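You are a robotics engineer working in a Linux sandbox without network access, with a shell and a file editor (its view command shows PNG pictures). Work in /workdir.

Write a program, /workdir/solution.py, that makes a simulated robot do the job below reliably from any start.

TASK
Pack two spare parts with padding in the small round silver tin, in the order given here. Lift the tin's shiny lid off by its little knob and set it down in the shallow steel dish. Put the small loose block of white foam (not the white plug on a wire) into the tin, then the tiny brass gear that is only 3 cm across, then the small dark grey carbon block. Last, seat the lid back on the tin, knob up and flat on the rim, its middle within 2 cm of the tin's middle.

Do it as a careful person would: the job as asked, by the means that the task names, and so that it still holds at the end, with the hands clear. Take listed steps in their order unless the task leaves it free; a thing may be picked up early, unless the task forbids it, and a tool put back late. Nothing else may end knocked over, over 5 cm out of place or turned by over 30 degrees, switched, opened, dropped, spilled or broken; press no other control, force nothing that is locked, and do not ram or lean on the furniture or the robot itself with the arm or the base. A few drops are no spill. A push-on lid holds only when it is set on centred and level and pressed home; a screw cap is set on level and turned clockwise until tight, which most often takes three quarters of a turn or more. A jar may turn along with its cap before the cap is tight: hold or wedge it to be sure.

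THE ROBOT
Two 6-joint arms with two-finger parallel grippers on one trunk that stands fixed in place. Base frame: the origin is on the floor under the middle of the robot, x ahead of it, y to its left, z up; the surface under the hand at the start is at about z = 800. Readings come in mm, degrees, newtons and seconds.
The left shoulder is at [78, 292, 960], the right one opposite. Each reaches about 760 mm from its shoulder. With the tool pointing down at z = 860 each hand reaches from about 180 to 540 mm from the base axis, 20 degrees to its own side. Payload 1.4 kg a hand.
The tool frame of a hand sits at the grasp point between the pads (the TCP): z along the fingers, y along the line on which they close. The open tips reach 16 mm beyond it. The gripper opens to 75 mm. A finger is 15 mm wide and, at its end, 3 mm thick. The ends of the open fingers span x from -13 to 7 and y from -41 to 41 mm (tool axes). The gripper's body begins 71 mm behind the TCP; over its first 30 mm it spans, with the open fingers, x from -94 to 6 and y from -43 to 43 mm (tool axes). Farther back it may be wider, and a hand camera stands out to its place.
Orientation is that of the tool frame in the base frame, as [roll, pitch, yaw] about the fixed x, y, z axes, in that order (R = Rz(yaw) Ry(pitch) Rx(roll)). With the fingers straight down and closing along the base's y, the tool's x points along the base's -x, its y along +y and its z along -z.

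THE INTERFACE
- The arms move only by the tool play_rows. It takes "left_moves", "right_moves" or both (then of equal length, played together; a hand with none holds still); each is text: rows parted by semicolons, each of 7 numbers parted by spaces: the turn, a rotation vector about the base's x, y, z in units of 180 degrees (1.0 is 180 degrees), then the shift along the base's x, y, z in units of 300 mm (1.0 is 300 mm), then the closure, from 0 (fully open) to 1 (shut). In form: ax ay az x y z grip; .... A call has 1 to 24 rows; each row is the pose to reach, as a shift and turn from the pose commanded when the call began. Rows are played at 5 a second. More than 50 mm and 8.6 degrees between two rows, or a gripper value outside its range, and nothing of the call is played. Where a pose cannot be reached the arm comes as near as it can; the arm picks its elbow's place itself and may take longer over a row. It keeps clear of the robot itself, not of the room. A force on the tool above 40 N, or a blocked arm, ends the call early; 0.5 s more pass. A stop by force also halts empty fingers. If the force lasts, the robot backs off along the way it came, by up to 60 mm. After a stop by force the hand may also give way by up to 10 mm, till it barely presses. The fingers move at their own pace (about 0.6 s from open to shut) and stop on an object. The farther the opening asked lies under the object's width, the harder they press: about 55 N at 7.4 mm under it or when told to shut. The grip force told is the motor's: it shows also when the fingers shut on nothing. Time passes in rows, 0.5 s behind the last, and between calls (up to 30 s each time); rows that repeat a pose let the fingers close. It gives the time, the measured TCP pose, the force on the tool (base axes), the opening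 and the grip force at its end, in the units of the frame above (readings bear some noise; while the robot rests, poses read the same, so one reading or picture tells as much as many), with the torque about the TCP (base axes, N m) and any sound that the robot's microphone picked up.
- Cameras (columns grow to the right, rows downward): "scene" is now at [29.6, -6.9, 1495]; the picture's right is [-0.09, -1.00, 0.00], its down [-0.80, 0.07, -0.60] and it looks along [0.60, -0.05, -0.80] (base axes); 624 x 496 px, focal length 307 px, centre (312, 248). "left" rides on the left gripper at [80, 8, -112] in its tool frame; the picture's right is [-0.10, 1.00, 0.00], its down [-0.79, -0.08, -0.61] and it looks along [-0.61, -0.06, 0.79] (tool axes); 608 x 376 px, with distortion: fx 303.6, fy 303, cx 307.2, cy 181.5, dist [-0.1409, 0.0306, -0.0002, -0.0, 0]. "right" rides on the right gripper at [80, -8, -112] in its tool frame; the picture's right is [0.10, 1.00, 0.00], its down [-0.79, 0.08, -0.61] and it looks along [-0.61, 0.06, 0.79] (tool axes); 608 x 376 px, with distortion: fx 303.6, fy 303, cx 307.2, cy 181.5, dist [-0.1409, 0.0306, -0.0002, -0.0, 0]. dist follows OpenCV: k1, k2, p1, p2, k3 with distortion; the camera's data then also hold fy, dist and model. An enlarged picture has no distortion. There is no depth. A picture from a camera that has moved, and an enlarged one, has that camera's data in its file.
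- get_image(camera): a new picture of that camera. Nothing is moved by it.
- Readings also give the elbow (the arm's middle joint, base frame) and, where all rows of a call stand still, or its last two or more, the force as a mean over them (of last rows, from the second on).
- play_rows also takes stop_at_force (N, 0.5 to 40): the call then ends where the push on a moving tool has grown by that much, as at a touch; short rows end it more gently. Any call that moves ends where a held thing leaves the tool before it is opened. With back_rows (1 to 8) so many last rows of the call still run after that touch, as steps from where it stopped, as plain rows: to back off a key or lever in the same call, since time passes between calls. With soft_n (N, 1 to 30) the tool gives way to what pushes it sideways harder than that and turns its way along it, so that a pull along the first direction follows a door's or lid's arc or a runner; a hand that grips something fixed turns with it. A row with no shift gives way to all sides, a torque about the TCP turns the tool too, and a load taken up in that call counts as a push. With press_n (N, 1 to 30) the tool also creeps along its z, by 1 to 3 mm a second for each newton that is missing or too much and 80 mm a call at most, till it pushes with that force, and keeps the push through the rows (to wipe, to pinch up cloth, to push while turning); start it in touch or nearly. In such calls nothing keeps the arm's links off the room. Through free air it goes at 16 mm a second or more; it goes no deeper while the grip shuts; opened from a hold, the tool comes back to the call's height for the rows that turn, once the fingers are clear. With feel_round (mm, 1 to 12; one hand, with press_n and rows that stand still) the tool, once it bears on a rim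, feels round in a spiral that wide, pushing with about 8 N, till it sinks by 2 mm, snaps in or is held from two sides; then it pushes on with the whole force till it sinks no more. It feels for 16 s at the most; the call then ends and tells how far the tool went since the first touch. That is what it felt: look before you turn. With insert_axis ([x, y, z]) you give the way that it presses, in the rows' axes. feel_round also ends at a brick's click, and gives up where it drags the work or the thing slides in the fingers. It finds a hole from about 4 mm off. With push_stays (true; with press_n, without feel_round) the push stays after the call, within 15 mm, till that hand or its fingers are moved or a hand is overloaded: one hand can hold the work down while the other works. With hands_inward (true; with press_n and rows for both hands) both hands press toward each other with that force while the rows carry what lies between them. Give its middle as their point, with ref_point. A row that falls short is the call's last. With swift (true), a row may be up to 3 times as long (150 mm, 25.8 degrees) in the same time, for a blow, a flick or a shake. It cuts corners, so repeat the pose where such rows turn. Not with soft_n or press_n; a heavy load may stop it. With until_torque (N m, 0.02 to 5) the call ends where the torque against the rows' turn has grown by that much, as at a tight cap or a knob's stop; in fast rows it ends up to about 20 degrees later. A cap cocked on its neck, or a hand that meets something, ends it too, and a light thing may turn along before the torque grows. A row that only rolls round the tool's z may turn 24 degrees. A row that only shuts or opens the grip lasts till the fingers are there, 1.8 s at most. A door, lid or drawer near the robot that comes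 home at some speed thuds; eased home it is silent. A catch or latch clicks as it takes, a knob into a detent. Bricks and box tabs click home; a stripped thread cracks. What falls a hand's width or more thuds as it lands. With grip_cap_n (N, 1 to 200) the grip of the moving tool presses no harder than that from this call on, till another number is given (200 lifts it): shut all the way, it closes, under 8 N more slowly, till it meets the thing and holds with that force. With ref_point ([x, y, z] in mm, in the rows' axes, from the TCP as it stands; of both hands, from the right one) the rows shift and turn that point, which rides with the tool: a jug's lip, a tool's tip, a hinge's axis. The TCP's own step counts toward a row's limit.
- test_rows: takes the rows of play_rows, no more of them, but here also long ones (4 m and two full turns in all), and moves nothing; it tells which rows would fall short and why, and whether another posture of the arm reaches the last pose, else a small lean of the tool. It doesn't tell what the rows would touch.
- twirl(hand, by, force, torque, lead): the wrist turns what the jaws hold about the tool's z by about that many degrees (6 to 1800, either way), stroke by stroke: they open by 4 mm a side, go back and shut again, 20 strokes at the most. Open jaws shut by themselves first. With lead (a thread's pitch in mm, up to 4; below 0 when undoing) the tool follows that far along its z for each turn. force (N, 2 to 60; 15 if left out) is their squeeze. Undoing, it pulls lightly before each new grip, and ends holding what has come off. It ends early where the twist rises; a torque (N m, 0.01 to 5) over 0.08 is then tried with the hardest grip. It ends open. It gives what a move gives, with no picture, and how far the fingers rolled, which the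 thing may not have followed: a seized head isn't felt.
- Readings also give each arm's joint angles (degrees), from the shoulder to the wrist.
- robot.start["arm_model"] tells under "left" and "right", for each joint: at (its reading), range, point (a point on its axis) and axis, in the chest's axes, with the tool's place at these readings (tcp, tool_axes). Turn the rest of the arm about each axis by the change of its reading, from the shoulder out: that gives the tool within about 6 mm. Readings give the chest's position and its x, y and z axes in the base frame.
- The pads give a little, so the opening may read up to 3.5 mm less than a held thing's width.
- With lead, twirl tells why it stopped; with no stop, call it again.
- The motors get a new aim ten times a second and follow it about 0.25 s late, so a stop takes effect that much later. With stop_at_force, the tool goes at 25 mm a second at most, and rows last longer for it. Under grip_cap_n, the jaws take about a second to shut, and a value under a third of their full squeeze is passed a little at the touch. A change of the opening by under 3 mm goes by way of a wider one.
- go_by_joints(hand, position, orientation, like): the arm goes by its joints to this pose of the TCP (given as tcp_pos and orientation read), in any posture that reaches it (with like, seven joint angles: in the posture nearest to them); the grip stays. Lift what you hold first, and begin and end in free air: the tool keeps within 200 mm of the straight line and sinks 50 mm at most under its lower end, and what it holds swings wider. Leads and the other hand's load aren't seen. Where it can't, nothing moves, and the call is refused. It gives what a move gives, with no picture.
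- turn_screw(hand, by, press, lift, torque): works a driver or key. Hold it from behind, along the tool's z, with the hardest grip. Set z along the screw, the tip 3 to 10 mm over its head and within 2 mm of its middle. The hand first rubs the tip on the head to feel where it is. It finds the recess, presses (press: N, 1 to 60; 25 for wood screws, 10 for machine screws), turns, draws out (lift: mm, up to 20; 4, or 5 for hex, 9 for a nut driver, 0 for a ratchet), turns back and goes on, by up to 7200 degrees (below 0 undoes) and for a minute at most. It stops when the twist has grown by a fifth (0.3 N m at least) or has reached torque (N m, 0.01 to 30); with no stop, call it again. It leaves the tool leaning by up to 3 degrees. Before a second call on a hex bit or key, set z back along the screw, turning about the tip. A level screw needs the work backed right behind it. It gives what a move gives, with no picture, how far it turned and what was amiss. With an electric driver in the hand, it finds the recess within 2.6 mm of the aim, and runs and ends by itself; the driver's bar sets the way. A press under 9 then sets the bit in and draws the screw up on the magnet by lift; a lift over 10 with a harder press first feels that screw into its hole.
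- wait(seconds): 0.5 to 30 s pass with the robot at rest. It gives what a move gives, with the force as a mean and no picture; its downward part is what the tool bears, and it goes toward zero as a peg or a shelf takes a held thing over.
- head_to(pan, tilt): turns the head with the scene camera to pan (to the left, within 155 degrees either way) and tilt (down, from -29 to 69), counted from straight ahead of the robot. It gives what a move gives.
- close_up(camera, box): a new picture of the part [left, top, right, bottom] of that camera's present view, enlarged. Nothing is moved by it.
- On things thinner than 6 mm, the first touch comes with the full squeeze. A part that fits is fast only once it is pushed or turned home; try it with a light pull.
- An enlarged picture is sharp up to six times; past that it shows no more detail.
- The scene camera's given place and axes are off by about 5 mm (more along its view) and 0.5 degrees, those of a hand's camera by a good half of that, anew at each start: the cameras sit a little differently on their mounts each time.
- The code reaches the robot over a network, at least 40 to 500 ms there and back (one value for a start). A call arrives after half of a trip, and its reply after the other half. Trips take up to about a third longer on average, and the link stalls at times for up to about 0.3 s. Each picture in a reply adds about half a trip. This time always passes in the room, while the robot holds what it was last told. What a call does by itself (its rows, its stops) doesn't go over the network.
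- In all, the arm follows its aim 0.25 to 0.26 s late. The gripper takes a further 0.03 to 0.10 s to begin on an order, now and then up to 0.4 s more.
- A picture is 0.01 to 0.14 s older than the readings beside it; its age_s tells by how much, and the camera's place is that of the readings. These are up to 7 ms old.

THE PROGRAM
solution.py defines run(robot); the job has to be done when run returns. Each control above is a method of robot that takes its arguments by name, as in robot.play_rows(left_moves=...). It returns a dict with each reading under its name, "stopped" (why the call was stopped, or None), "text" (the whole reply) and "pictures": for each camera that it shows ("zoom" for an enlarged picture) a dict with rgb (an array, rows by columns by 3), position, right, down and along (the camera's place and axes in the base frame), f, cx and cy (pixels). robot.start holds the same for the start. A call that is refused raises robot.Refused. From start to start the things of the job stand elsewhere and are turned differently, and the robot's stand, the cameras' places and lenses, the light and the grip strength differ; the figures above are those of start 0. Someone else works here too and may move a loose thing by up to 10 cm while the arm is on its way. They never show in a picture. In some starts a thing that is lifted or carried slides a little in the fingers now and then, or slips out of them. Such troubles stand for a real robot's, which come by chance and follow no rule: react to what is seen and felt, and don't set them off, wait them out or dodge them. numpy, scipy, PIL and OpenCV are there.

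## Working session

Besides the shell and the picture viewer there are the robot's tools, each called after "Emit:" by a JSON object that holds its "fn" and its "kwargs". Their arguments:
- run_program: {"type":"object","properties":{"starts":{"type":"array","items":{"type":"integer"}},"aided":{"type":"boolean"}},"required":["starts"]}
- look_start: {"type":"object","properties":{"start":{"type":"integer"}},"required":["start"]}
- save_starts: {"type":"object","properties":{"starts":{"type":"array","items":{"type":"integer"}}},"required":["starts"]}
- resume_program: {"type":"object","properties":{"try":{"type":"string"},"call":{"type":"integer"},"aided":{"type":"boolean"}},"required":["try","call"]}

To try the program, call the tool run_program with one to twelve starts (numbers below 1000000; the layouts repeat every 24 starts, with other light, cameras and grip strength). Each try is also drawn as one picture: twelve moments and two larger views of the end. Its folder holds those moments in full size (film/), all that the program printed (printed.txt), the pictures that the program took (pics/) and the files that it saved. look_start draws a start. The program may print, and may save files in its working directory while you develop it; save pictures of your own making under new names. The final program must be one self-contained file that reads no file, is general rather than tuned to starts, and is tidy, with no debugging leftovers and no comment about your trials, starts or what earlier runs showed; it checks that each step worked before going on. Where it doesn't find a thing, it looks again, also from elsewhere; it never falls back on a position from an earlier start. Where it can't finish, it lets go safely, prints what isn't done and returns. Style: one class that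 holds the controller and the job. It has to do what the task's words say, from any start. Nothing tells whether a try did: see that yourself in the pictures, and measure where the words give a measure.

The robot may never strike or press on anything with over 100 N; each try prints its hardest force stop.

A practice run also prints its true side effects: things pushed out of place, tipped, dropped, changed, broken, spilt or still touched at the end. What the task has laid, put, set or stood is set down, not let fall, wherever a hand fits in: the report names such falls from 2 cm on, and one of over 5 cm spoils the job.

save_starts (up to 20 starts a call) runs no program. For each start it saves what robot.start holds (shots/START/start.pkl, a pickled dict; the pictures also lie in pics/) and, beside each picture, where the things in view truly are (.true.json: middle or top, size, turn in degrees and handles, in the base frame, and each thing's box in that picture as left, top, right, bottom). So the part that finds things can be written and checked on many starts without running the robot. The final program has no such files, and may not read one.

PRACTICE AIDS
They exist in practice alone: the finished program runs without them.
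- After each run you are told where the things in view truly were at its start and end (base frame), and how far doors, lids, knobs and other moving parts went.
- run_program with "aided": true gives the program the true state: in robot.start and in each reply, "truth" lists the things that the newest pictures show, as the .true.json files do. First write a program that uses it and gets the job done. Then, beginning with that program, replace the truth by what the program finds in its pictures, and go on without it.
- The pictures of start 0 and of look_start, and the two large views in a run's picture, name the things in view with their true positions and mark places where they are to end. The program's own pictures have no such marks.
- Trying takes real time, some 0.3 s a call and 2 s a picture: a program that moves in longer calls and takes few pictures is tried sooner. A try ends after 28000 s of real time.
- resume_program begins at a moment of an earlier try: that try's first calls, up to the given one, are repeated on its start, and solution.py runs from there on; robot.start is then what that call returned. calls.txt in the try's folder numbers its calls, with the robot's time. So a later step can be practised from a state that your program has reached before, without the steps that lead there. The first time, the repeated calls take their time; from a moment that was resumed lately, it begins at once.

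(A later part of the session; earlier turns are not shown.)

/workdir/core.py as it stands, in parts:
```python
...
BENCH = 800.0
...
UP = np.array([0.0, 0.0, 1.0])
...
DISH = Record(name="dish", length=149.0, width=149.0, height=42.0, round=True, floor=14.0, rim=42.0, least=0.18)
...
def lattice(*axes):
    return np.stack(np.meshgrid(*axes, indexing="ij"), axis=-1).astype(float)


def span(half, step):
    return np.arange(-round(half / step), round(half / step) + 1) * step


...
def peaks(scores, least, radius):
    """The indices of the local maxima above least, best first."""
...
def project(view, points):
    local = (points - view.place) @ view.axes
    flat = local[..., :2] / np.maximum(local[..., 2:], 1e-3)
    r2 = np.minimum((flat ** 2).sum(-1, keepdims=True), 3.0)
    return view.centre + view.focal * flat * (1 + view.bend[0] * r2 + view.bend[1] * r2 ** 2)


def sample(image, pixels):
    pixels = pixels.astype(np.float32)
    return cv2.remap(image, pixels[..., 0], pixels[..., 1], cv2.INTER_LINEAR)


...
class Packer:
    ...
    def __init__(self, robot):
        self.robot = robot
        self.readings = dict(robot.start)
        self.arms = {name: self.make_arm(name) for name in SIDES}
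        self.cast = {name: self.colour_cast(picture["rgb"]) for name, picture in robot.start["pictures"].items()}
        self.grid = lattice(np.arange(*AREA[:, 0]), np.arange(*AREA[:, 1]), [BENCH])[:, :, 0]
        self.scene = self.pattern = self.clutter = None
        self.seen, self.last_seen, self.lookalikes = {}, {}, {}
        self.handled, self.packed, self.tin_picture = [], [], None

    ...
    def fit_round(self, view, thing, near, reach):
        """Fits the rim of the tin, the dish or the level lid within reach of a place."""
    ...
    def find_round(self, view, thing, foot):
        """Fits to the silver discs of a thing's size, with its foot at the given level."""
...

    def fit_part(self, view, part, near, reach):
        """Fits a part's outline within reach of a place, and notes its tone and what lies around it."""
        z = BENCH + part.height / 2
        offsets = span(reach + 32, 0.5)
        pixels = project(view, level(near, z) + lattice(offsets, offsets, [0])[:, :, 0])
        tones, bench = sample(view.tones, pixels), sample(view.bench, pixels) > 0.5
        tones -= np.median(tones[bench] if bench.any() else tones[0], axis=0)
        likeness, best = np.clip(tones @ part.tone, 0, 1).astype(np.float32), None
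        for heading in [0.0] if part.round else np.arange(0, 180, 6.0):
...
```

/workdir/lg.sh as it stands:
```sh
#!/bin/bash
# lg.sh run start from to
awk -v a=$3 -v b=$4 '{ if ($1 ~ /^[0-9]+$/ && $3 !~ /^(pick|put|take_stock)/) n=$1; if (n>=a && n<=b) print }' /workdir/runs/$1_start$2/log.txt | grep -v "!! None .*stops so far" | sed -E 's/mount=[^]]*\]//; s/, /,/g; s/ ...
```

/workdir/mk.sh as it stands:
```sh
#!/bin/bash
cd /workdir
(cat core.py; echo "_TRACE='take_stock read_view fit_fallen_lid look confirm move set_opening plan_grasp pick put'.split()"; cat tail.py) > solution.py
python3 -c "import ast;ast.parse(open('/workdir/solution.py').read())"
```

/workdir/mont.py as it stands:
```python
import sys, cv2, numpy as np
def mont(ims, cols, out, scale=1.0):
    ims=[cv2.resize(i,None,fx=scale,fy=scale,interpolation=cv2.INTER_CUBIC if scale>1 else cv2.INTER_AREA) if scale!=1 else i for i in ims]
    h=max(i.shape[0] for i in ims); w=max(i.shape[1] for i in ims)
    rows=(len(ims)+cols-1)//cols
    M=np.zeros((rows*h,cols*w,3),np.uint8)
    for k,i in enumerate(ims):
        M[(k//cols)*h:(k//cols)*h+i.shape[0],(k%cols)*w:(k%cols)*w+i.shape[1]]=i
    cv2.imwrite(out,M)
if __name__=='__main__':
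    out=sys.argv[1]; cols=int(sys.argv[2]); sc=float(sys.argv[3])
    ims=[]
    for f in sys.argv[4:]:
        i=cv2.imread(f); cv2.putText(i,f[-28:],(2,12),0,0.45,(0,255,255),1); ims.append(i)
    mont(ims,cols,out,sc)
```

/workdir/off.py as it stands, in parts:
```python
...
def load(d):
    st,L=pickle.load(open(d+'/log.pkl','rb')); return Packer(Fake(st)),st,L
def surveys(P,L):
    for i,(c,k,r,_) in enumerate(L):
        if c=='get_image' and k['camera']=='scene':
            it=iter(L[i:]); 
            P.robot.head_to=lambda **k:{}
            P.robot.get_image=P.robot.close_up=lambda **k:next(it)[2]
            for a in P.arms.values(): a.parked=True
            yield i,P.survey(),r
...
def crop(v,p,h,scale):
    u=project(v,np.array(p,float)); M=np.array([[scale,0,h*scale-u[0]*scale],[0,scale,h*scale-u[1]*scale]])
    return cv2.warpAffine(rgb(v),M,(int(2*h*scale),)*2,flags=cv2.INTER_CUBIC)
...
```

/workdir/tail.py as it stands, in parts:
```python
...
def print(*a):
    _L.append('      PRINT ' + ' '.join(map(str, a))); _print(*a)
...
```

```bash
cd /workdir && sed -i 's/^    def fit_part(self, view, part, near, reach):/    @staticmethod\n    def fit_part(view, part, near, reach):/' core.py && grep -n -B1 "def fit_part" core.py && cp core.py core_v5.py && ./mk.sh
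```

```text
630-    @staticmethod
631:    def fit_part(view, part, near, reach):
```

Emit:
{"fn": "run_program", "kwargs": {"starts": [100,101,102,103,104,105,106,107]}}

```text
start 100: the program ran to its end; ended at 352 s after 174 calls; force stops 0; side effects: none; picture: runs/020_start100/film.png
truly, at the start (base frame, mm): plug middle [410.0, 0.0, 853.0], turned -180.0 degrees; steel parts dish middle [550.0, -30.0, 821.0], turned 180.0 degrees; foam piece middle [375.0, -139.0, 809.0]; dross tin middle [410.0, 0.0, 820.0], turned -180.0 degrees; brass pinion middle [450.0, 169.0, 806.0], turned 133.0 degrees; carbon brush middle [523.0, 71.0, 804.0], turned 0.0 degrees; worm gearbox middle [417.0, -269.0, 859.0], turned -164.0 degrees; output shaft middle [396.0, -212.0, 850.0], turned to -0.0 degrees (shut -2.0, open 2.0); worm gearbox middle [413.0, -453.0, 859.0], turned -80.0 degrees; output shaft middle [414.0, -457.0, 850.0], turned to 0.0 degrees (shut -2.0, open 2.0); output shaft middle [332.0, -511.0, 850.0], turned to -0.0 degrees (shut -2.0, open 2.0); output shaft middle [519.0, -276.0, 850.0], turned to -0.0 degrees (shut -2.0, open 2.0); worm gearbox middle [541.0, -333.0, 859.0], turned -162.0 degrees; worm gearbox middle [321.0, -571.0, 859.0], turned 166.0 degrees; worm gearbox middle [575.0, -207.0, 859.0], turned -178.0 degrees; output shaft middle [569.0, -146.0, 850.0], turned to -0.0 degrees (shut -2.0, open 2.0)
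truly, at the end (base frame, mm): plug middle [406.0, 3.0, 853.0], turned -174.0 degrees; steel parts dish middle [550.0, -30.0, 821.0], turned -180.0 degrees; foam piece middle [419.0, 20.0, 813.0]; dross tin middle [409.0, 6.0, 820.0], turned -171.0 degrees; brass pinion middle [402.0, 1.0, 810.0], turned 172.0 degrees; carbon brush middle [410.0, 8.0, 824.0], turned 32.0 degrees; worm gearbox middle [417.0, -269.0, 859.0], turned -164.0 degrees; worm gearbox middle [413.0, -453.0, 859.0], turned -80.0 degrees; output shaft middle [396.0, -212.0, 850.0], turned to -0.0 degrees (shut -2.0, open 2.0); output shaft middle [414.0, -457.0, 850.0], turned to 0.0 degrees (shut -2.0, open 2.0); output shaft middle [332.0, -511.0, 850.0], turned to -0.0 degrees (shut -2.0, open 2.0); worm gearbox middle [321.0, -571.0, 859.0], turned 166.0 degrees; output shaft middle [519.0, -276.0, 850.0], turned to -0.0 degrees (shut -2.0, open 2.0); worm gearbox middle [541.0, -333.0, 859.0], turned -162.0 degrees; gear motor middle [445.0, -576.0, 922.0], turned -172.0 degrees; worm gearbox middle [575.0, -207.0, 859.0], turned -178.0 degrees
truly, parts that move: output shaft turns from -2 (shut) to 2 (open) degrees: -0 at the start, -0 to -0 on the way, -0 at the end; output shaft turns from -2 (shut) to 2 (open) degrees: 0 at the start, 0 to 0 on the way, 0 at the end; output shaft turns from -2 (shut) to 2 (open) degrees: -0 at the start, -0 to -0 on the way, -0 at the end; output shaft turns from -2 (shut) to 2 (open) degrees: -0 at the start, -0 to -0 on the way, -0 at the end; output shaft turns from -2 (shut) to 2 (open) degrees: -0 at the start, -0 to -0 on the way, -0 at the end; output shaft turns from -2 (shut) to 2 (open) degrees: -0 at the start, -0 to -0 on the way, -0 at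 the end; output shaft turns from -2 (shut) to 2 (open) degrees: -0 at the start, -0 to -0 on the way, -0 at the end
The foam, the gear and the carbon block are in the tin, and the lid is on.

start 101: the program ran to its end; ended at 442 s after 190 calls; force stops 0; side effects: none; picture: runs/020_start101/film.png
truly, at the start (base frame, mm): plug middle [460.0, 0.0, 853.0], turned -180.0 degrees; steel parts dish middle [595.0, 3.0, 821.0], turned 84.0 degrees; foam piece middle [425.0, -139.0, 809.0]; dross tin middle [460.0, 0.0, 820.0], turned -180.0 degrees; brass pinion middle [392.0, 239.0, 806.0], turned -92.0 degrees; carbon brush middle [619.0, 190.0, 804.0], turned 61.0 degrees; worm gearbox middle [467.0, -269.0, 859.0], turned -164.0 degrees; output shaft middle [446.0, -212.0, 850.0], turned to -0.0 degrees (shut -2.0, open 2.0); worm gearbox middle [463.0, -453.0, 859.0], turned -80.0 degrees; output shaft middle [464.0, -457.0, 850.0], turned to 0.0 degrees (shut -2.0, open 2.0); output shaft middle [382.0, -511.0, 850.0], turned to -0.0 degrees (shut -2.0, open 2.0); output shaft middle [569.0, -276.0, 850.0], turned to -0.0 degrees (shut -2.0, open 2.0); worm gearbox middle [371.0, -571.0, 859.0], turned 166.0 degrees; worm gearbox middle [591.0, -333.0, 859.0], turned -162.0 degrees; worm gearbox middle [625.0, -207.0, 859.0], turned -178.0 degrees; output shaft middle [619.0, -146.0, 850.0], turned to -0.0 degrees (shut -2.0, open 2.0)
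truly, at the end (base frame, mm): plug middle [460.0, -2.0, 853.0], turned 179.0 degrees; steel parts dish middle [595.0, 3.0, 821.0], turned 84.0 degrees; foam piece middle [449.0, -13.0, 813.0]; dross tin middle [460.0, 0.0, 820.0], turned 180.0 degrees; brass pinion middle [464.0, 7.0, 810.0], turned 175.0 degrees; carbon brush middle [469.0, 3.0, 822.0], turned 28.0 degrees; worm gearbox middle [467.0, -269.0, 859.0], turned -164.0 degrees; output shaft middle [382.0, -511.0, 850.0], turned to -0.0 degrees (shut -2.0, open 2.0); output shaft middle [446.0, -212.0, 850.0], turned to -0.0 degrees (shut -2.0, open 2.0); worm gearbox middle [463.0, -453.0, 859.0], turned -80.0 degrees; output shaft middle [464.0, -457.0, 850.0], turned to 0.0 degrees (shut -2.0, open 2.0); worm gearbox middle [371.0, -571.0, 859.0], turned 166.0 degrees; output shaft middle [569.0, -276.0, 850.0], turned to -0.0 degrees (shut -2.0, open 2.0); worm gearbox middle [591.0, -333.0, 859.0], turned -162.0 degrees; gear motor middle [495.0, -576.0, 922.0], turned -172.0 degrees; worm gearbox middle [625.0, -207.0, 859.0], turned -178.0 degrees
truly, parts that move: output shaft turns from -2 (shut) to 2 (open) degrees: -0 at the start, -0 to -0 on the way, -0 at the end; output shaft turns from -2 (shut) to 2 (open) degrees: 0 at the start, 0 to 0 on the way, 0 at the end; output shaft turns from -2 (shut) to 2 (open) degrees: -0 at the start, -0 to -0 on the way, -0 at the end; output shaft turns from -2 (shut) to 2 (open) degrees: -0 at the start, -0 to -0 on the way, -0 at the end; output shaft turns from -2 (shut) to 2 (open) degrees: -0 at the start, -0 to -0 on the way, -0 at the end; output shaft turns from -2 (shut) to 2 (open) degrees: -0 at the start, -0 to -0 on the way, -0 at the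 end; output shaft turns from -2 (shut) to 2 (open) degrees: -0 at the start, -0 to -0 on the way, -0 at the end; output shaft turns from -2 (shut) to 2 (open) degrees: -0 at the start, -0 to -0 on the way, -0 at the end
Setback: the brass gear slipped out of the fingers.
The foam, the gear and the carbon block are in the tin, and the lid is on.

start 102: the program ran to its end; ended at 321 s after 170 calls; force stops 0; side effects: none; picture: runs/020_start102/film.png
truly, at the start (base frame, mm): plug middle [410.0, 0.0, 853.0], turned 180.0 degrees; steel parts dish middle [550.0, -30.0, 821.0], turned 180.0 degrees; foam piece middle [375.0, -139.0, 809.0]; dross tin middle [410.0, 0.0, 820.0], turned 180.0 degrees; brass pinion middle [415.0, 91.0, 806.0], turned -178.0 degrees; carbon brush middle [585.0, 82.0, 804.0], turned 10.0 degrees; output shaft middle [396.0, -212.0, 850.0], turned to -0.0 degrees (shut -2.0, open 2.0); worm gearbox middle [416.0, -269.0, 859.0], turned -164.0 degrees; output shaft middle [518.0, -276.0, 850.0], turned to -0.0 degrees (shut -2.0, open 2.0); output shaft middle [569.0, -146.0, 850.0], turned to -0.0 degrees (shut -2.0, open 2.0); worm gearbox middle [575.0, -207.0, 859.0], turned -178.0 degrees; worm gearbox middle [541.0, -333.0, 859.0], turned -162.0 degrees; worm gearbox middle [413.0, -454.0, 859.0], turned -80.0 degrees; output shaft middle [414.0, -457.0, 850.0], turned to 0.0 degrees (shut -2.0, open 2.0); output shaft middle [332.0, -511.0, 850.0], turned to -0.0 degrees (shut -2.0, open 2.0); white connector middle [626.0, -132.0, 808.0], turned -108.0 degrees
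truly, at the end (base frame, mm): plug middle [412.0, -2.0, 853.0], turned -178.0 degrees; steel parts dish middle [550.0, -30.0, 821.0], turned 180.0 degrees; foam piece middle [423.0, 13.0, 813.0]; dross tin middle [411.0, 0.0, 820.0], turned -179.0 degrees; brass pinion middle [407.0, -7.0, 810.0], turned 177.0 degrees; carbon brush middle [416.0, 1.0, 824.0], turned -1.0 degrees; worm gearbox middle [416.0, -269.0, 859.0], turned -164.0 degrees; worm gearbox middle [413.0, -454.0, 859.0], turned -80.0 degrees; output shaft middle [332.0, -511.0, 850.0], turned to -0.0 degrees (shut -2.0, open 2.0); output shaft middle [396.0, -212.0, 850.0], turned to -0.0 degrees (shut -2.0, open 2.0); output shaft middle [414.0, -457.0, 850.0], turned to 0.0 degrees (shut -2.0, open 2.0); worm gearbox middle [321.0, -571.0, 859.0], turned 166.0 degrees; output shaft middle [518.0, -276.0, 850.0], turned to -0.0 degrees (shut -2.0, open 2.0); worm gearbox middle [541.0, -333.0, 859.0], turned -162.0 degrees; gear motor middle [444.0, -577.0, 922.0], turned -172.0 degrees; worm gearbox middle [575.0, -207.0, 859.0], turned -178.0 degrees
truly, parts that move: output shaft turns from -2 (shut) to 2 (open) degrees: -0 at the start, -0 to -0 on the way, -0 at the end; output shaft turns from -2 (shut) to 2 (open) degrees: -0 at the start, -0 to -0 on the way, -0 at the end; output shaft turns from -2 (shut) to 2 (open) degrees: -0 at the start, -0 to -0 on the way, -0 at the end; output shaft turns from -2 (shut) to 2 (open) degrees: 0 at the start, 0 to 0 on the way, 0 at the end; output shaft turns from -2 (shut) to 2 (open) degrees: -0 at the start, -0 to -0 on the way, -0 at the end; output shaft turns from -2 (shut) to 2 (open) degrees: -0 at the start, -0 to -0 on the way, -0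 at the end; output shaft turns from -2 (shut) to 2 (open) degrees: -0 at the start, -0 to -0 on the way, -0 at the end
The foam, the gear and the carbon block are in the tin, and the lid is on.

start 103: the program ran to its end; ended at 384 s after 187 calls; force stops 0; side effects: none; picture: runs/020_start103/film.png
truly, at the start (base frame, mm): plug middle [410.0, -50.0, 853.0], turned -180.0 degrees; steel parts dish middle [550.0, -80.0, 821.0], turned 180.0 degrees; foam piece middle [375.0, -189.0, 809.0]; dross tin middle [410.0, -50.0, 820.0], turned -180.0 degrees; brass pinion middle [408.0, 68.0, 806.0], turned 43.0 degrees; carbon brush middle [520.0, 45.0, 804.0], turned 33.0 degrees; output shaft middle [396.0, -262.0, 850.0], turned to -0.0 degrees (shut -2.0, open 2.0); worm gearbox middle [417.0, -319.0, 859.0], turned -164.0 degrees; output shaft middle [569.0, -196.0, 850.0], turned to -0.0 degrees (shut -2.0, open 2.0); output shaft middle [519.0, -326.0, 850.0], turned to -0.0 degrees (shut -2.0, open 2.0); worm gearbox middle [575.0, -257.0, 859.0], turned -178.0 degrees; shaft sleeve middle [643.0, 297.0, 820.0], turned -71.0 degrees; shaft sleeve middle [645.0, 362.0, 820.0], turned -93.0 degrees; worm gearbox middle [541.0, -383.0, 859.0], turned -162.0 degrees; white connector middle [626.0, -182.0, 808.0], turned -108.0 degrees; worm wheel middle [630.0, 510.0, 814.0], turned -180.0 degrees
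truly, at the end (base frame, mm): plug middle [415.0, -51.0, 853.0], turned -180.0 degrees; steel parts dish middle [550.0, -80.0, 821.0], turned -180.0 degrees; foam piece middle [403.0, -60.0, 812.0]; dross tin middle [415.0, -49.0, 820.0], turned 178.0 degrees; carbon brush middle [416.0, -48.0, 823.0], turned 35.0 degrees; worm gearbox middle [417.0, -319.0, 859.0], turned -164.0 degrees; output shaft middle [396.0, -262.0, 850.0], turned to -0.0 degrees (shut -2.0, open 2.0); worm gearbox middle [413.0, -503.0, 859.0], turned -80.0 degrees; output shaft middle [414.0, -507.0, 850.0], turned to 0.0 degrees (shut -2.0, open 2.0); output shaft middle [332.0, -561.0, 850.0], turned to -0.0 degrees (shut -2.0, open 2.0); output shaft middle [519.0, -326.0, 850.0], turned to -0.0 degrees (shut -2.0, open 2.0); worm gearbox middle [541.0, -383.0, 859.0], turned -162.0 degrees; worm gearbox middle [321.0, -621.0, 859.0], turned 166.0 degrees; worm gearbox middle [575.0, -257.0, 859.0], turned -178.0 degrees; output shaft middle [569.0, -196.0, 850.0], turned to -0.0 degrees (shut -2.0, open 2.0); gear motor middle [445.0, -626.0, 922.0], turned -172.0 degrees
truly, parts that move: output shaft turns from -2 (shut) to 2 (open) degrees: -0 at the start, -0 to -0 on the way, -0 at the end; output shaft turns from -2 (shut) to 2 (open) degrees: -0 at the start, -0 to -0 on the way, -0 at the end; output shaft turns from -2 (shut) to 2 (open) degrees: -0 at the start, -0 to -0 on the way, -0 at the end; output shaft turns from -2 (shut) to 2 (open) degrees: 0 at the start, 0 to 0 on the way, 0 at the end; output shaft turns from -2 (shut) to 2 (open) degrees: -0 at the start, -0 to -0 on the way, -0 at the end; output shaft turns from -2 (shut) to 2 (open) degrees: -0 at the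 start, -0 to -0 on the way, -0 at the end
Setback: the brass gear slipped out of the fingers.
The foam, the gear and the carbon block are in the tin, and the lid is on.

start 104: the program ran to its end; ended at 340 s after 166 calls; force stops 0; side effects: none; picture: runs/020_start104/film.png
truly, at the start (base frame, mm): plug middle [360.0, -50.0, 853.0], turned -180.0 degrees; steel parts dish middle [500.0, -80.0, 821.0], turned 180.0 degrees; foam piece middle [325.0, -189.0, 809.0]; dross tin middle [360.0, -50.0, 820.0], turned -180.0 degrees; brass pinion middle [333.0, 82.0, 806.0], turned 86.0 degrees; carbon brush middle [440.0, 44.0, 804.0], turned 5.0 degrees; output shaft middle [346.0, -262.0, 850.0], turned to -0.0 degrees (shut -2.0, open 2.0); worm gearbox middle [367.0, -319.0, 859.0], turned -164.0 degrees; output shaft middle [519.0, -196.0, 850.0], turned to -0.0 degrees (shut -2.0, open 2.0); output shaft middle [469.0, -326.0, 850.0], turned to -0.0 degrees (shut -2.0, open 2.0); shaft sleeve middle [593.0, 297.0, 820.0], turned -71.0 degrees; worm gearbox middle [525.0, -257.0, 859.0], turned -178.0 degrees; shaft sleeve middle [595.0, 362.0, 820.0], turned -93.0 degrees; worm gearbox middle [491.0, -383.0, 859.0], turned -162.0 degrees; white connector middle [576.0, -182.0, 808.0], turned -108.0 degrees; shaft sleeve middle [651.0, 300.0, 820.0], turned -67.0 degrees
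truly, at the end (base frame, mm): plug middle [361.0, -50.0, 853.0], turned 180.0 degrees; steel parts dish middle [500.0, -80.0, 821.0], turned 180.0 degrees; foam piece middle [348.0, -58.0, 813.0]; dross tin middle [362.0, -49.0, 820.0], turned 179.0 degrees; brass pinion middle [367.0, -45.0, 810.0], turned 61.0 degrees; carbon brush middle [365.0, -51.0, 820.0], turned -64.0 degrees; worm gearbox middle [367.0, -319.0, 859.0], turned -164.0 degrees; output shaft middle [346.0, -262.0, 850.0], turned to -0.0 degrees (shut -2.0, open 2.0); worm gearbox middle [363.0, -503.0, 859.0], turned -80.0 degrees; output shaft middle [364.0, -507.0, 850.0], turned to 0.0 degrees (shut -2.0, open 2.0); output shaft middle [469.0, -326.0, 850.0], turned to -0.0 degrees (shut -2.0, open 2.0); worm gearbox middle [491.0, -383.0, 859.0], turned -162.0 degrees; output shaft middle [282.0, -561.0, 850.0], turned to -0.0 degrees (shut -2.0, open 2.0); worm gearbox middle [525.0, -257.0, 859.0], turned -178.0 degrees; output shaft middle [519.0, -196.0, 850.0], turned to -0.0 degrees (shut -2.0, open 2.0); worm gearbox middle [271.0, -621.0, 859.0], turned 166.0 degrees
truly, parts that move: output shaft turns from -2 (shut) to 2 (open) degrees: -0 at the start, -0 to -0 on the way, -0 at the end; output shaft turns from -2 (shut) to 2 (open) degrees: -0 at the start, -0 to -0 on the way, -0 at the end; output shaft turns from -2 (shut) to 2 (open) degrees: -0 at the start, -0 to -0 on the way, -0 at the end; output shaft turns from -2 (shut) to 2 (open) degrees: 0 at the start, 0 to 0 on the way, 0 at the end; output shaft turns from -2 (shut) to 2 (open) degrees: -0 at the start, -0 to -0 on the way, -0 at the end; output shaft turns from -2 (shut) to 2 (open) degrees: -0 at the start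, -0 to -0 on the way, -0 at the end
The foam, the gear and the carbon block are in the tin, and the lid is on.

start 105: the program ran to its end; ended at 435 s after 190 calls; force stops 0; side effects: none; picture: runs/020_start105/film.png
truly, at the start (base frame, mm): plug middle [410.0, 0.0, 853.0], turned -180.0 degrees; steel parts dish middle [550.0, -30.0, 821.0], turned 180.0 degrees; foam piece middle [375.0, -139.0, 809.0]; dross tin middle [410.0, 0.0, 820.0], turned -180.0 degrees; brass pinion middle [410.0, 67.0, 806.0], turned 92.0 degrees; worm gearbox middle [417.0, -269.0, 859.0], turned -164.0 degrees; output shaft middle [396.0, -212.0, 850.0], turned to -0.0 degrees (shut -2.0, open 2.0); worm gearbox middle [413.0, -453.0, 859.0], turned -80.0 degrees; output shaft middle [414.0, -457.0, 850.0], turned to 0.0 degrees (shut -2.0, open 2.0); output shaft middle [332.0, -511.0, 850.0], turned to -0.0 degrees (shut -2.0, open 2.0); output shaft middle [519.0, -276.0, 850.0], turned to -0.0 degrees (shut -2.0, open 2.0); worm gearbox middle [541.0, -333.0, 859.0], turned -162.0 degrees; worm gearbox middle [321.0, -571.0, 859.0], turned 166.0 degrees; worm gearbox middle [575.0, -207.0, 859.0], turned -178.0 degrees; output shaft middle [569.0, -146.0, 850.0], turned to -0.0 degrees (shut -2.0, open 2.0); gear motor middle [445.0, -576.0, 922.0], turned -172.0 degrees
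truly, at the end (base frame, mm): plug middle [410.0, 0.0, 853.0], turned -180.0 degrees; steel parts dish middle [550.0, -30.0, 821.0], turned 180.0 degrees; foam piece middle [375.0, -139.0, 809.0]; dross tin middle [410.0, 0.0, 820.0], turned -180.0 degrees; brass pinion middle [410.0, 67.0, 806.0], turned 92.0 degrees; carbon brush middle [471.0, 228.0, 804.0], turned 51.0 degrees; worm gearbox middle [417.0, -269.0, 859.0], turned -164.0 degrees; output shaft middle [396.0, -212.0, 850.0], turned to -0.0 degrees (shut -2.0, open 2.0); worm gearbox middle [413.0, -453.0, 859.0], turned -80.0 degrees; output shaft middle [332.0, -511.0, 850.0], turned to -0.0 degrees (shut -2.0, open 2.0); output shaft middle [414.0, -457.0, 850.0], turned to 0.0 degrees (shut -2.0, open 2.0); worm gearbox middle [321.0, -571.0, 859.0], turned 166.0 degrees; output shaft middle [519.0, -276.0, 850.0], turned to -0.0 degrees (shut -2.0, open 2.0); worm gearbox middle [541.0, -333.0, 859.0], turned -162.0 degrees; gear motor middle [445.0, -576.0, 922.0], turned -172.0 degrees; worm gearbox middle [575.0, -207.0, 859.0], turned -178.0 degrees
truly, parts that move: output shaft turns from -2 (shut) to 2 (open) degrees: -0 at the start, -0 to -0 on the way, -0 at the end; output shaft turns from -2 (shut) to 2 (open) degrees: 0 at the start, 0 to 0 on the way, 0 at the end; output shaft turns from -2 (shut) to 2 (open) degrees: -0 at the start, -0 to -0 on the way, -0 at the end; output shaft turns from -2 (shut) to 2 (open) degrees: -0 at the start, -0 to -0 on the way, -0 at the end; output shaft turns from -2 (shut) to 2 (open) degrees: -0 at the start, -0 to -0 on the way, -0 at the end; output shaft turns from -2 (shut) to 2 (open) degrees: -0 at the start, -0 to -0 on the way, -0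 at the end; output shaft turns from -2 (shut) to 2 (open) degrees: -0 at the start, -0 to -0 on the way, -0 at the end
Setback: the dish is not to be seen.
Setback: the dish is not to be seen.
Setback: the dish is not to be seen.
Setback: the dish is not to be seen.
Setback: the dish is not to be seen.
Setback: the dish is not to be seen.
Not done: the lid is not put in the dish.
Not done: the foam block is not put in the tin.
Not done: the brass gear is not put in the tin.
Not done: the carbon block is not put in the tin.
Not done: the lid is not put on the tin.

start 106: the program ran to its end; ended at 429 s after 197 calls; force stops 0; side effects: none; picture: runs/020_start106/film.png
truly, at the start (base frame, mm): plug middle [410.0, -50.0, 853.0], turned -180.0 degrees; steel parts dish middle [537.0, -52.0, 821.0], turned -92.0 degrees; foam piece middle [375.0, -189.0, 809.0]; dross tin middle [410.0, -50.0, 820.0], turned -180.0 degrees; brass pinion middle [311.0, 87.0, 806.0], turned -11.0 degrees; carbon brush middle [440.0, 170.0, 804.0], turned 28.0 degrees; output shaft middle [396.0, -262.0, 850.0], turned to -0.0 degrees (shut -2.0, open 2.0); worm gearbox middle [417.0, -319.0, 859.0], turned -164.0 degrees; output shaft middle [569.0, -196.0, 850.0], turned to -0.0 degrees (shut -2.0, open 2.0); output shaft middle [519.0, -326.0, 850.0], turned to -0.0 degrees (shut -2.0, open 2.0); shaft sleeve middle [643.0, 297.0, 820.0], turned -71.0 degrees; worm gearbox middle [575.0, -257.0, 859.0], turned -178.0 degrees; shaft sleeve middle [645.0, 362.0, 820.0], turned -93.0 degrees; worm gearbox middle [541.0, -383.0, 859.0], turned -162.0 degrees; worm wheel middle [630.0, 510.0, 814.0], turned -180.0 degrees; white connector middle [626.0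, -182.0, 808.0], turned -108.0 degrees
truly, at the end (base frame, mm): plug middle [410.0, -50.0, 853.0], turned -180.0 degrees; steel parts dish middle [537.0, -52.0, 821.0], turned -92.0 degrees; foam piece middle [399.0, -62.0, 813.0]; dross tin middle [411.0, -50.0, 820.0], turned 179.0 degrees; brass pinion middle [417.0, -44.0, 810.0], turned -20.0 degrees; carbon brush middle [416.0, -57.0, 823.0], turned -71.0 degrees; worm gearbox middle [417.0, -319.0, 859.0], turned -164.0 degrees; output shaft middle [396.0, -262.0, 850.0], turned to -0.0 degrees (shut -2.0, open 2.0); worm gearbox middle [413.0, -503.0, 859.0], turned -80.0 degrees; output shaft middle [414.0, -507.0, 850.0], turned to 0.0 degrees (shut -2.0, open 2.0); output shaft middle [332.0, -561.0, 850.0], turned to -0.0 degrees (shut -2.0, open 2.0); output shaft middle [519.0, -326.0, 850.0], turned to -0.0 degrees (shut -2.0, open 2.0); worm gearbox middle [541.0, -383.0, 859.0], turned -162.0 degrees; worm gearbox middle [321.0, -621.0, 859.0], turned 166.0 degrees; worm gearbox middle [575.0, -257.0, 859.0], turned -178.0 degrees; output shaft middle [569.0, -196.0, 850.0], turned to -0.0 degrees (shut -2.0, open 2.0)
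truly, parts that move: output shaft turns from -2 (shut) to 2 (open) degrees: -0 at the start, -0 to -0 on the way, -0 at the end; output shaft turns from -2 (shut) to 2 (open) degrees: -0 at the start, -0 to -0 on the way, -0 at the end; output shaft turns from -2 (shut) to 2 (open) degrees: -0 at the start, -0 to -0 on the way, -0 at the end; output shaft turns from -2 (shut) to 2 (open) degrees: 0 at the start, 0 to 0 on the way, 0 at the end; output shaft turns from -2 (shut) to 2 (open) degrees: -0 at the start, -0 to -0 on the way, -0 at the end; output shaft turns from -2 (shut) to 2 (open) degrees: -0 at the start, -0 to -0 on the way, -0 at the end
Setback: the brass gear is no longer where it was seen.
The foam, the gear and the carbon block are in the tin, and the lid is on.

start 107: the program ran to its end; ended at 359 s after 171 calls; force stops 0; side effects: none; picture: runs/020_start107/film.png
truly, at the start (base frame, mm): plug middle [410.0, -50.0, 853.0], turned 180.0 degrees; steel parts dish middle [550.0, -80.0, 821.0], turned 180.0 degrees; foam piece middle [375.0, -189.0, 809.0]; dross tin middle [410.0, -50.0, 820.0], turned 180.0 degrees; brass pinion middle [344.0, -61.0, 806.0], turned 33.0 degrees; carbon brush middle [505.0, 49.0, 804.0], turned -174.0 degrees; output shaft middle [396.0, -262.0, 850.0], turned to -0.0 degrees (shut -2.0, open 2.0); worm gearbox middle [416.0, -319.0, 859.0], turned -164.0 degrees; output shaft middle [518.0, -326.0, 850.0], turned to -0.0 degrees (shut -2.0, open 2.0); output shaft middle [569.0, -196.0, 850.0], turned to -0.0 degrees (shut -2.0, open 2.0); worm gearbox middle [575.0, -257.0, 859.0], turned -178.0 degrees; worm gearbox middle [541.0, -383.0, 859.0], turned -162.0 degrees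; worm gearbox middle [413.0, -504.0, 859.0], turned -80.0 degrees; shaft sleeve middle [644.0, 297.0, 820.0], turned -71.0 degrees; output shaft middle [414.0, -507.0, 850.0], turned to 0.0 degrees (shut -2.0, open 2.0); shaft sleeve middle [645.0, 362.0, 820.0], turned -93.0 degrees
truly, at the end (base frame, mm): plug middle [410.0, -51.0, 853.0], turned -179.0 degrees; steel parts dish middle [550.0, -80.0, 821.0], turned 180.0 degrees; foam piece middle [398.0, -61.0, 813.0]; dross tin middle [410.0, -50.0, 820.0], turned -179.0 degrees; brass pinion middle [419.0, -43.0, 810.0], turned 73.0 degrees; carbon brush middle [410.0, -51.0, 824.0], turned -144.0 degrees; worm gearbox middle [416.0, -319.0, 859.0], turned -164.0 degrees; output shaft middle [396.0, -262.0, 850.0], turned to -0.0 degrees (shut -2.0, open 2.0); worm gearbox middle [413.0, -504.0, 859.0], turned -80.0 degrees; output shaft middle [414.0, -507.0, 850.0], turned to 0.0 degrees (shut -2.0, open 2.0); output shaft middle [332.0, -561.0, 850.0], turned to -0.0 degrees (shut -2.0, open 2.0); output shaft middle [518.0, -326.0, 850.0], turned to -0.0 degrees (shut -2.0, open 2.0); worm gearbox middle [541.0, -383.0, 859.0], turned -162.0 degrees; worm gearbox middle [321.0, -621.0, 859.0], turned 166.0 degrees; worm gearbox middle [575.0, -257.0, 859.0], turned -178.0 degrees; output shaft middle [569.0, -196.0, 850.0], turned to -0.0 degrees (shut -2.0, open 2.0)
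truly, parts that move: output shaft turns from -2 (shut) to 2 (open) degrees: -0 at the start, -0 to -0 on the way, -0 at the end; output shaft turns from -2 (shut) to 2 (open) degrees: -0 at the start, -0 to -0 on the way, -0 at the end; output shaft turns from -2 (shut) to 2 (open) degrees: -0 at the start, -0 to -0 on the way, -0 at the end; output shaft turns from -2 (shut) to 2 (open) degrees: 0 at the start, 0 to 0 on the way, 0 at the end; output shaft turns from -2 (shut) to 2 (open) degrees: -0 at the start, -0 to -0 on the way, -0 at the end; output shaft turns from -2 (shut) to 2 (open) degrees: -0 at the start, -0 to -0 on the way, -0 at the end
The foam, the gear and the carbon block are in the tin, and the lid is on.
```

```bash
cd /workdir && ls runs/020_start105 runs/020_start105/pics | head -40; ./lg.sh 020 105 0 45 220; cat off.py
```

```text
runs/020_start105:
calls.txt
film
film.png
log.pkl
log.txt
moves.pkl
pics
printed.txt
solution.py

runs/020_start105/pics:
000_left.json
000_left.png
000_right.json
000_right.png
000_scene.json
000_scene.png
007_scene.json
007_scene.png
008_zoom.json
008_zoom.png
009_zoom.json
009_zoom.png
010_zoom.json
010_zoom.png
011_zoom.json
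011_zoom.png
016_left.json
016_left.png
024_right.json
024_right.png
029_scene.json
029_scene.png
030_zoom.json
030_zoom.png
031_zoom.json
031_zoom.png
032_zoom.json
032_zoom.png
 1 3 move(left,[280,340,1035]) err=[-0.36,-0.2,1.53] op=74.9 ff=0.1 F=[0.9,-0.4,-0.7]
 2 4 move(right,[305.8,-300.3,878],22.00) err=[0.32,0.5,1.8] op=75.1 ff=0 F=[0.2,0.3,-2.1]
 3 6 move(right,[306.1,-299.8,975]) err=[-0.08,-0,0.6] op=75.1 ff=0.1 F=[-0.9,0.1,-1.9]
 4 8 move(right,[280,-340,1035]) err=[0.2,-1.05,0.12] op=75.1 ff=0.1 F=[0.7,0.3,-2.9]
 11 15 move(left,[377.2,109.7,975]) err=[0.24,-1.2,-2.32] op=74.9 ff=0 F=[-3.7,3,-1.4]
 12 16 move(left,[410,90,950]) err=[0.55,1.9,0.59] op=74.9 ff=0 F=[-4.6,2.6,-1.6]
 14 18 look(left) -> view shift=[10.5,-12.8,2.8] twist=[0.43,-1.87,-0.93]
 15 23 move(left,[375.5,107,975]) err=[-0.1,4.6,-4.1] op=74.9 ff=0.2 F=[2.9,-2.2,1.6]
 16 25 move(left,[280,340,1035]) err=[-2.08,1.48,1.87] op=74.9 ff=0.1 F=[-0.2,-0.7,-2.4]
 17 28 move(right,[377.1,-109.7,975]) err=[-1.7,1.5,-3] op=75.1 ff=0.2 F=[-2.7,-2.7,-1.6]
 18 30 move(right,[410,-90,950]) err=[2.69,0.45,1.42] op=75.1 ff=0.2 F=[-0.9,-1,0]
 20 31 look(right) -> view shift=[11.2,-7.5,5.9] twist=[1.7,-1.49,-0.08]
 45 86 take_stock(lid,dish)
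 21 36 move(right,[383.1,-120.2,975]) err=[-2.1,-2,-3.8] op=75.1 ff=0.1 F=[4.2,1.7,1.5]
 22 39 move(right,[280,-340,1035]) err=[-2.71,-1.58,-0.06] op=75.1 ff=0.1 F=[0.4,0.4,-2.2]
 28 40 read_view(view)tin[427.5,-11.7,800] lid[427.5,-11.7,840]0.39 foam[390.5,-151,800]0.75 bras[426.5,55.5,800]0.82 carb[482,210.5,800]0.64 marks=
 29 49 move(left,[320,150,975]) err=[-0.03,-0.92,-1.29] op=74.9 ff=0 F=[-3,2.8,-1.4]
 30 50 move(left,[320,150,980]) err=[-0.57,1.45,-0.87] op=74.9 ff=0.2 F=[2.1,-1,-1]
 32 52 look(left) -> view shift=[9.7,-12.2,2.1] twist=[0.29,-2.03,-1.18]
 32 52 read_view(view)bras[426,55,800]0.76 carb[482,210.5,800]0.64 marks=
 33 59 move(left,[370.5,99,975]) err=[-2.21,-0.46,-0.83] op=74.9 ff=0.1 F=[-2.9,3.6,-2.4]
 34 60 move(left,[400,80,980]) err=[0.76,-0.19,-0.13] op=74.9 ff=0.1 F=[-3.8,1.9,-2.4]
 36 62 look(left) -> view shift=[9.8,-12.9,2.6] twist=[0.32,-2,-0.96]
 36 62 read_view(view)tin[426.8,-12.6,800] lid[426.8,-12.6,840]0.30 foam[391,-154,800]0.83 bras[426,55.5,800]0.79 marks=
 37 70 move(left,[280,340,1035]) err=[0.8,2.59,-0.19] op=74.9 ff=0 F=[1.3,1,-0.9]
 38 73 move(right,[320,-150,975]) err=[0.48,1.79,-1.56] op=75.1 ff=0 F=[-2.8,-2.3,-1.2]
 39 74 move(right,[320,-150,980]) err=[-0.47,0.34,-0.16] op=75.1 ff=0 F=[0.7,-0.3,-2.2]
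 41 76 look(right) -> view shift=[10.9,-8.5,6.1] twist=[1.73,-1.71,0.18]
 41 76 read_view(view)foam[391.5,-150.5,800]0.66 marks=
 42 82 move(right,[370.5,-99.1,975]) err=[-2.58,-0.71,-1.2] op=75.1 ff=0 F=[-3.5,-2.5,-2]
 43 84 move(right,[400,-80,980]) err=[0.35,0.84,-0.32] op=75.1 ff=0.2 F=[-4.5,-3.1,-3.3]
 45 86 look(right) -> view shift=[10.5,-7.1,6.1] twist=[1.89,-1.58,0.02]
 45 86 read_view(view)tin[425.6,-11.9,800] lid[425.6,-11.9,840]0.28 bras[426,57.5,800]0.69 marks=
 45 86 pick(lid,dish) -> EXC
 PRINT Setback: the dish is not to be seen.
 69 141 take_stock(lid,dish)
import pickle,sys,numpy as np,cv2
from core import *
import core
from mont import mont
np.set_printoptions(suppress=True,linewidth=200,precision=2)
class Fake:
    Refused=RuntimeError
    def __init__(s,st): s.start=st
    def wait(s,**k): return {}
def load(d):
    st,L=pickle.load(open(d+'/log.pkl','rb')); return Packer(Fake(st)),st,L
def surveys(P,L):
    for i,(c,k,r,_) in enumerate(L):
        if c=='get_image' and k['camera']=='scene':
            it=iter(L[i:]); 
            P.robot.head_to=lambda **k:{}
            P.robot.get_image=P.robot.close_up=lambda **k:next(it)[2]
            for a in P.arms.values(): a.parked=True
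            yield i,P.survey(),r
def rgb(v): return np.clip(np.exp(v.logs)-6,0,255).astype(np.uint8)[...,::-1].copy()
def crop(v,p,h,scale):
    u=project(v,np.array(p,float)); M=np.array([[scale,0,h*scale-u[0]*scale],[0,scale,h*scale-u[1]*scale]])
    return cv2.warpAffine(rgb(v),M,(int(2*h*scale),)*2,flags=cv2.INTER_CUBIC)
def restore(P,state):
    P.seen,P.arms,P.last_seen,P.lookalikes,P.handled,P.packed,P.tin_picture=pickle.loads(pickle.dumps(state))
    N={t.name:t for t in (TIN,DISH,LID,FOAM,GEAR,CARBON)}
    for s in list(P.seen.values())+list(P.last_seen.values())+[a.load for a in P.arms.values() if a.load]: s.thing=N[s.thing.name]
    P.handled=[N[t.name] for t in P.handled]; P.packed=[N[t.name] for t in P.packed]
def replay(P,L,upto=10**9):
    """yields (index, kind, view, reply) for every scene survey and hand look"""
    for i,(c,k,r,state) in enumerate(L[:upto]):
        if c!='get_image': continue
        restore(P,state); P.readings.update(r)
        if k['camera']=='scene':
            it=iter(L[i:]); P.robot.head_to=lambda **k:{}
            P.robot.get_image=P.robot.close_up=lambda **k:next(it)[2]
            for a in P.arms.values(): a.parked=True
            yield i,'scene',P.survey(),r
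        else:
            P.robot.get_image=lambda camera:r
            yield i,k['camera'],P.look(P.arms[k['camera']]),r
```

View /workdir/runs/020_start105/film.png

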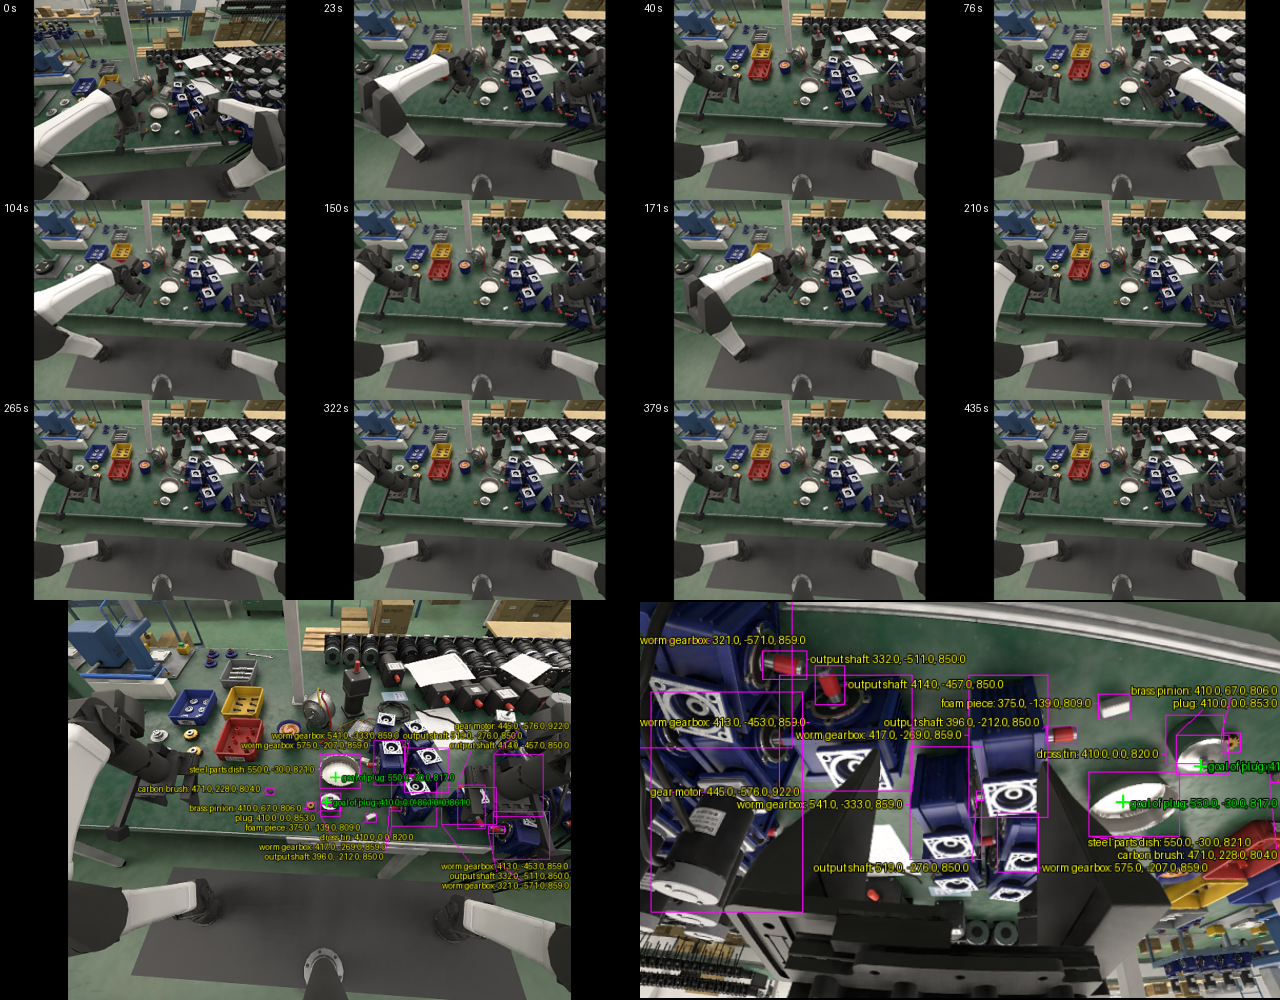

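```bash
cd /workdir && cat > t30.py <<'EOF'
from off import *
P,st,L=load('runs/020_start105')
print(P.cast, st['pictures']['scene']['f'])
ims=[]
for n,(i,view,r) in enumerate(surveys(P,L)):
    thing=DISH; foot=BENCH
    radius=thing.width/2
    tones = sample(view.tones, project(view, P.grid + UP * (foot + thing.rim - BENCH)))
    silver = ((np.abs(tones[..., 0]) < 0.1) & (tones[..., 1] > 3)).astype(np.float32)
    distance = np.linalg.norm(lattice(*[span(radius + 10, 1)] * 2), axis=-1)
    inside = (distance > radius / 2) & (distance < radius - 1)
    around = (distance > radius + 2) & (distance < radius + 10)
    scores = cv2.filter2D(silver, -1, inside / inside.sum() - around / around.sum())
    print(i,[(P.grid[p][:2],round(float(scores[p]),2)) for p in peaks(scores,0.3,30)[:3]], [(f.at,round(float(f.score),3)) for f in P.find_round(view,DISH,BENCH)], P.fit_round(view,DISH,np.array([567,-42,800.]),10))
    if n==0:
        ims=[crop(view,[560,-40,830],110,2.5), cv2.resize((silver[230:470,170:410][::-1,::-1]*255).astype(np.uint8),(550,550))[...,None].repeat(3,2)]
    if n==2: break
cv2.imwrite('v/a.png',np.hstack(ims))
EOF
python3 t30.py | cut -c1-420
```

```text
{'scene': array([ 0.03,  0.  , -0.04], dtype=float32), 'right': array([-0.02,  0.01, -0.01], dtype=float32), 'left': array([ 0.03,  0.01, -0.05], dtype=float32)} 278.1
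5 [(array([568., -39.]), 0.59), (array([ 749., -102.]), 0.52), (array([ 532., -330.]), 0.33)] [] namespace(thing=namespace(name='dish', length=149.0, width=149.0, height=42.0, round=True, floor=14.0, rim=42.0, least=0.18), at=array([565.4, -42.7, 800. ]), heading=0.0, axis=array([0., 0., 1.]), score=np.float32(0.41711476))
23 [(array([568., -40.]), 0.57), (array([ 749., -102.]), 0.51), (array([ 531., -329.]), 0.33)] [] namespace(thing=namespace(name='dish', length=149.0, width=149.0, height=42.0, round=True, floor=14.0, rim=42.0, least=0.18), at=array([565.4, -42.7, 800. ]), heading=0.0, axis=array([0., 0., 1.]), score=np.float32(0.41702607))
47 [(array([568., -40.]), 0.59), (array([ 745., -102.]), 0.5), (array([ 531., -329.]), 0.33)] [] namespace(thing=namespace(name='dish', length=149.0, width=149.0, height=42.0, round=True, floor=14.0, rim=42.0, least=0.18), at=array([565.4, -42.7, 800. ]), heading=0.0, axis=array([0., 0., 1.]), score=np.float32(0.41745153))
```

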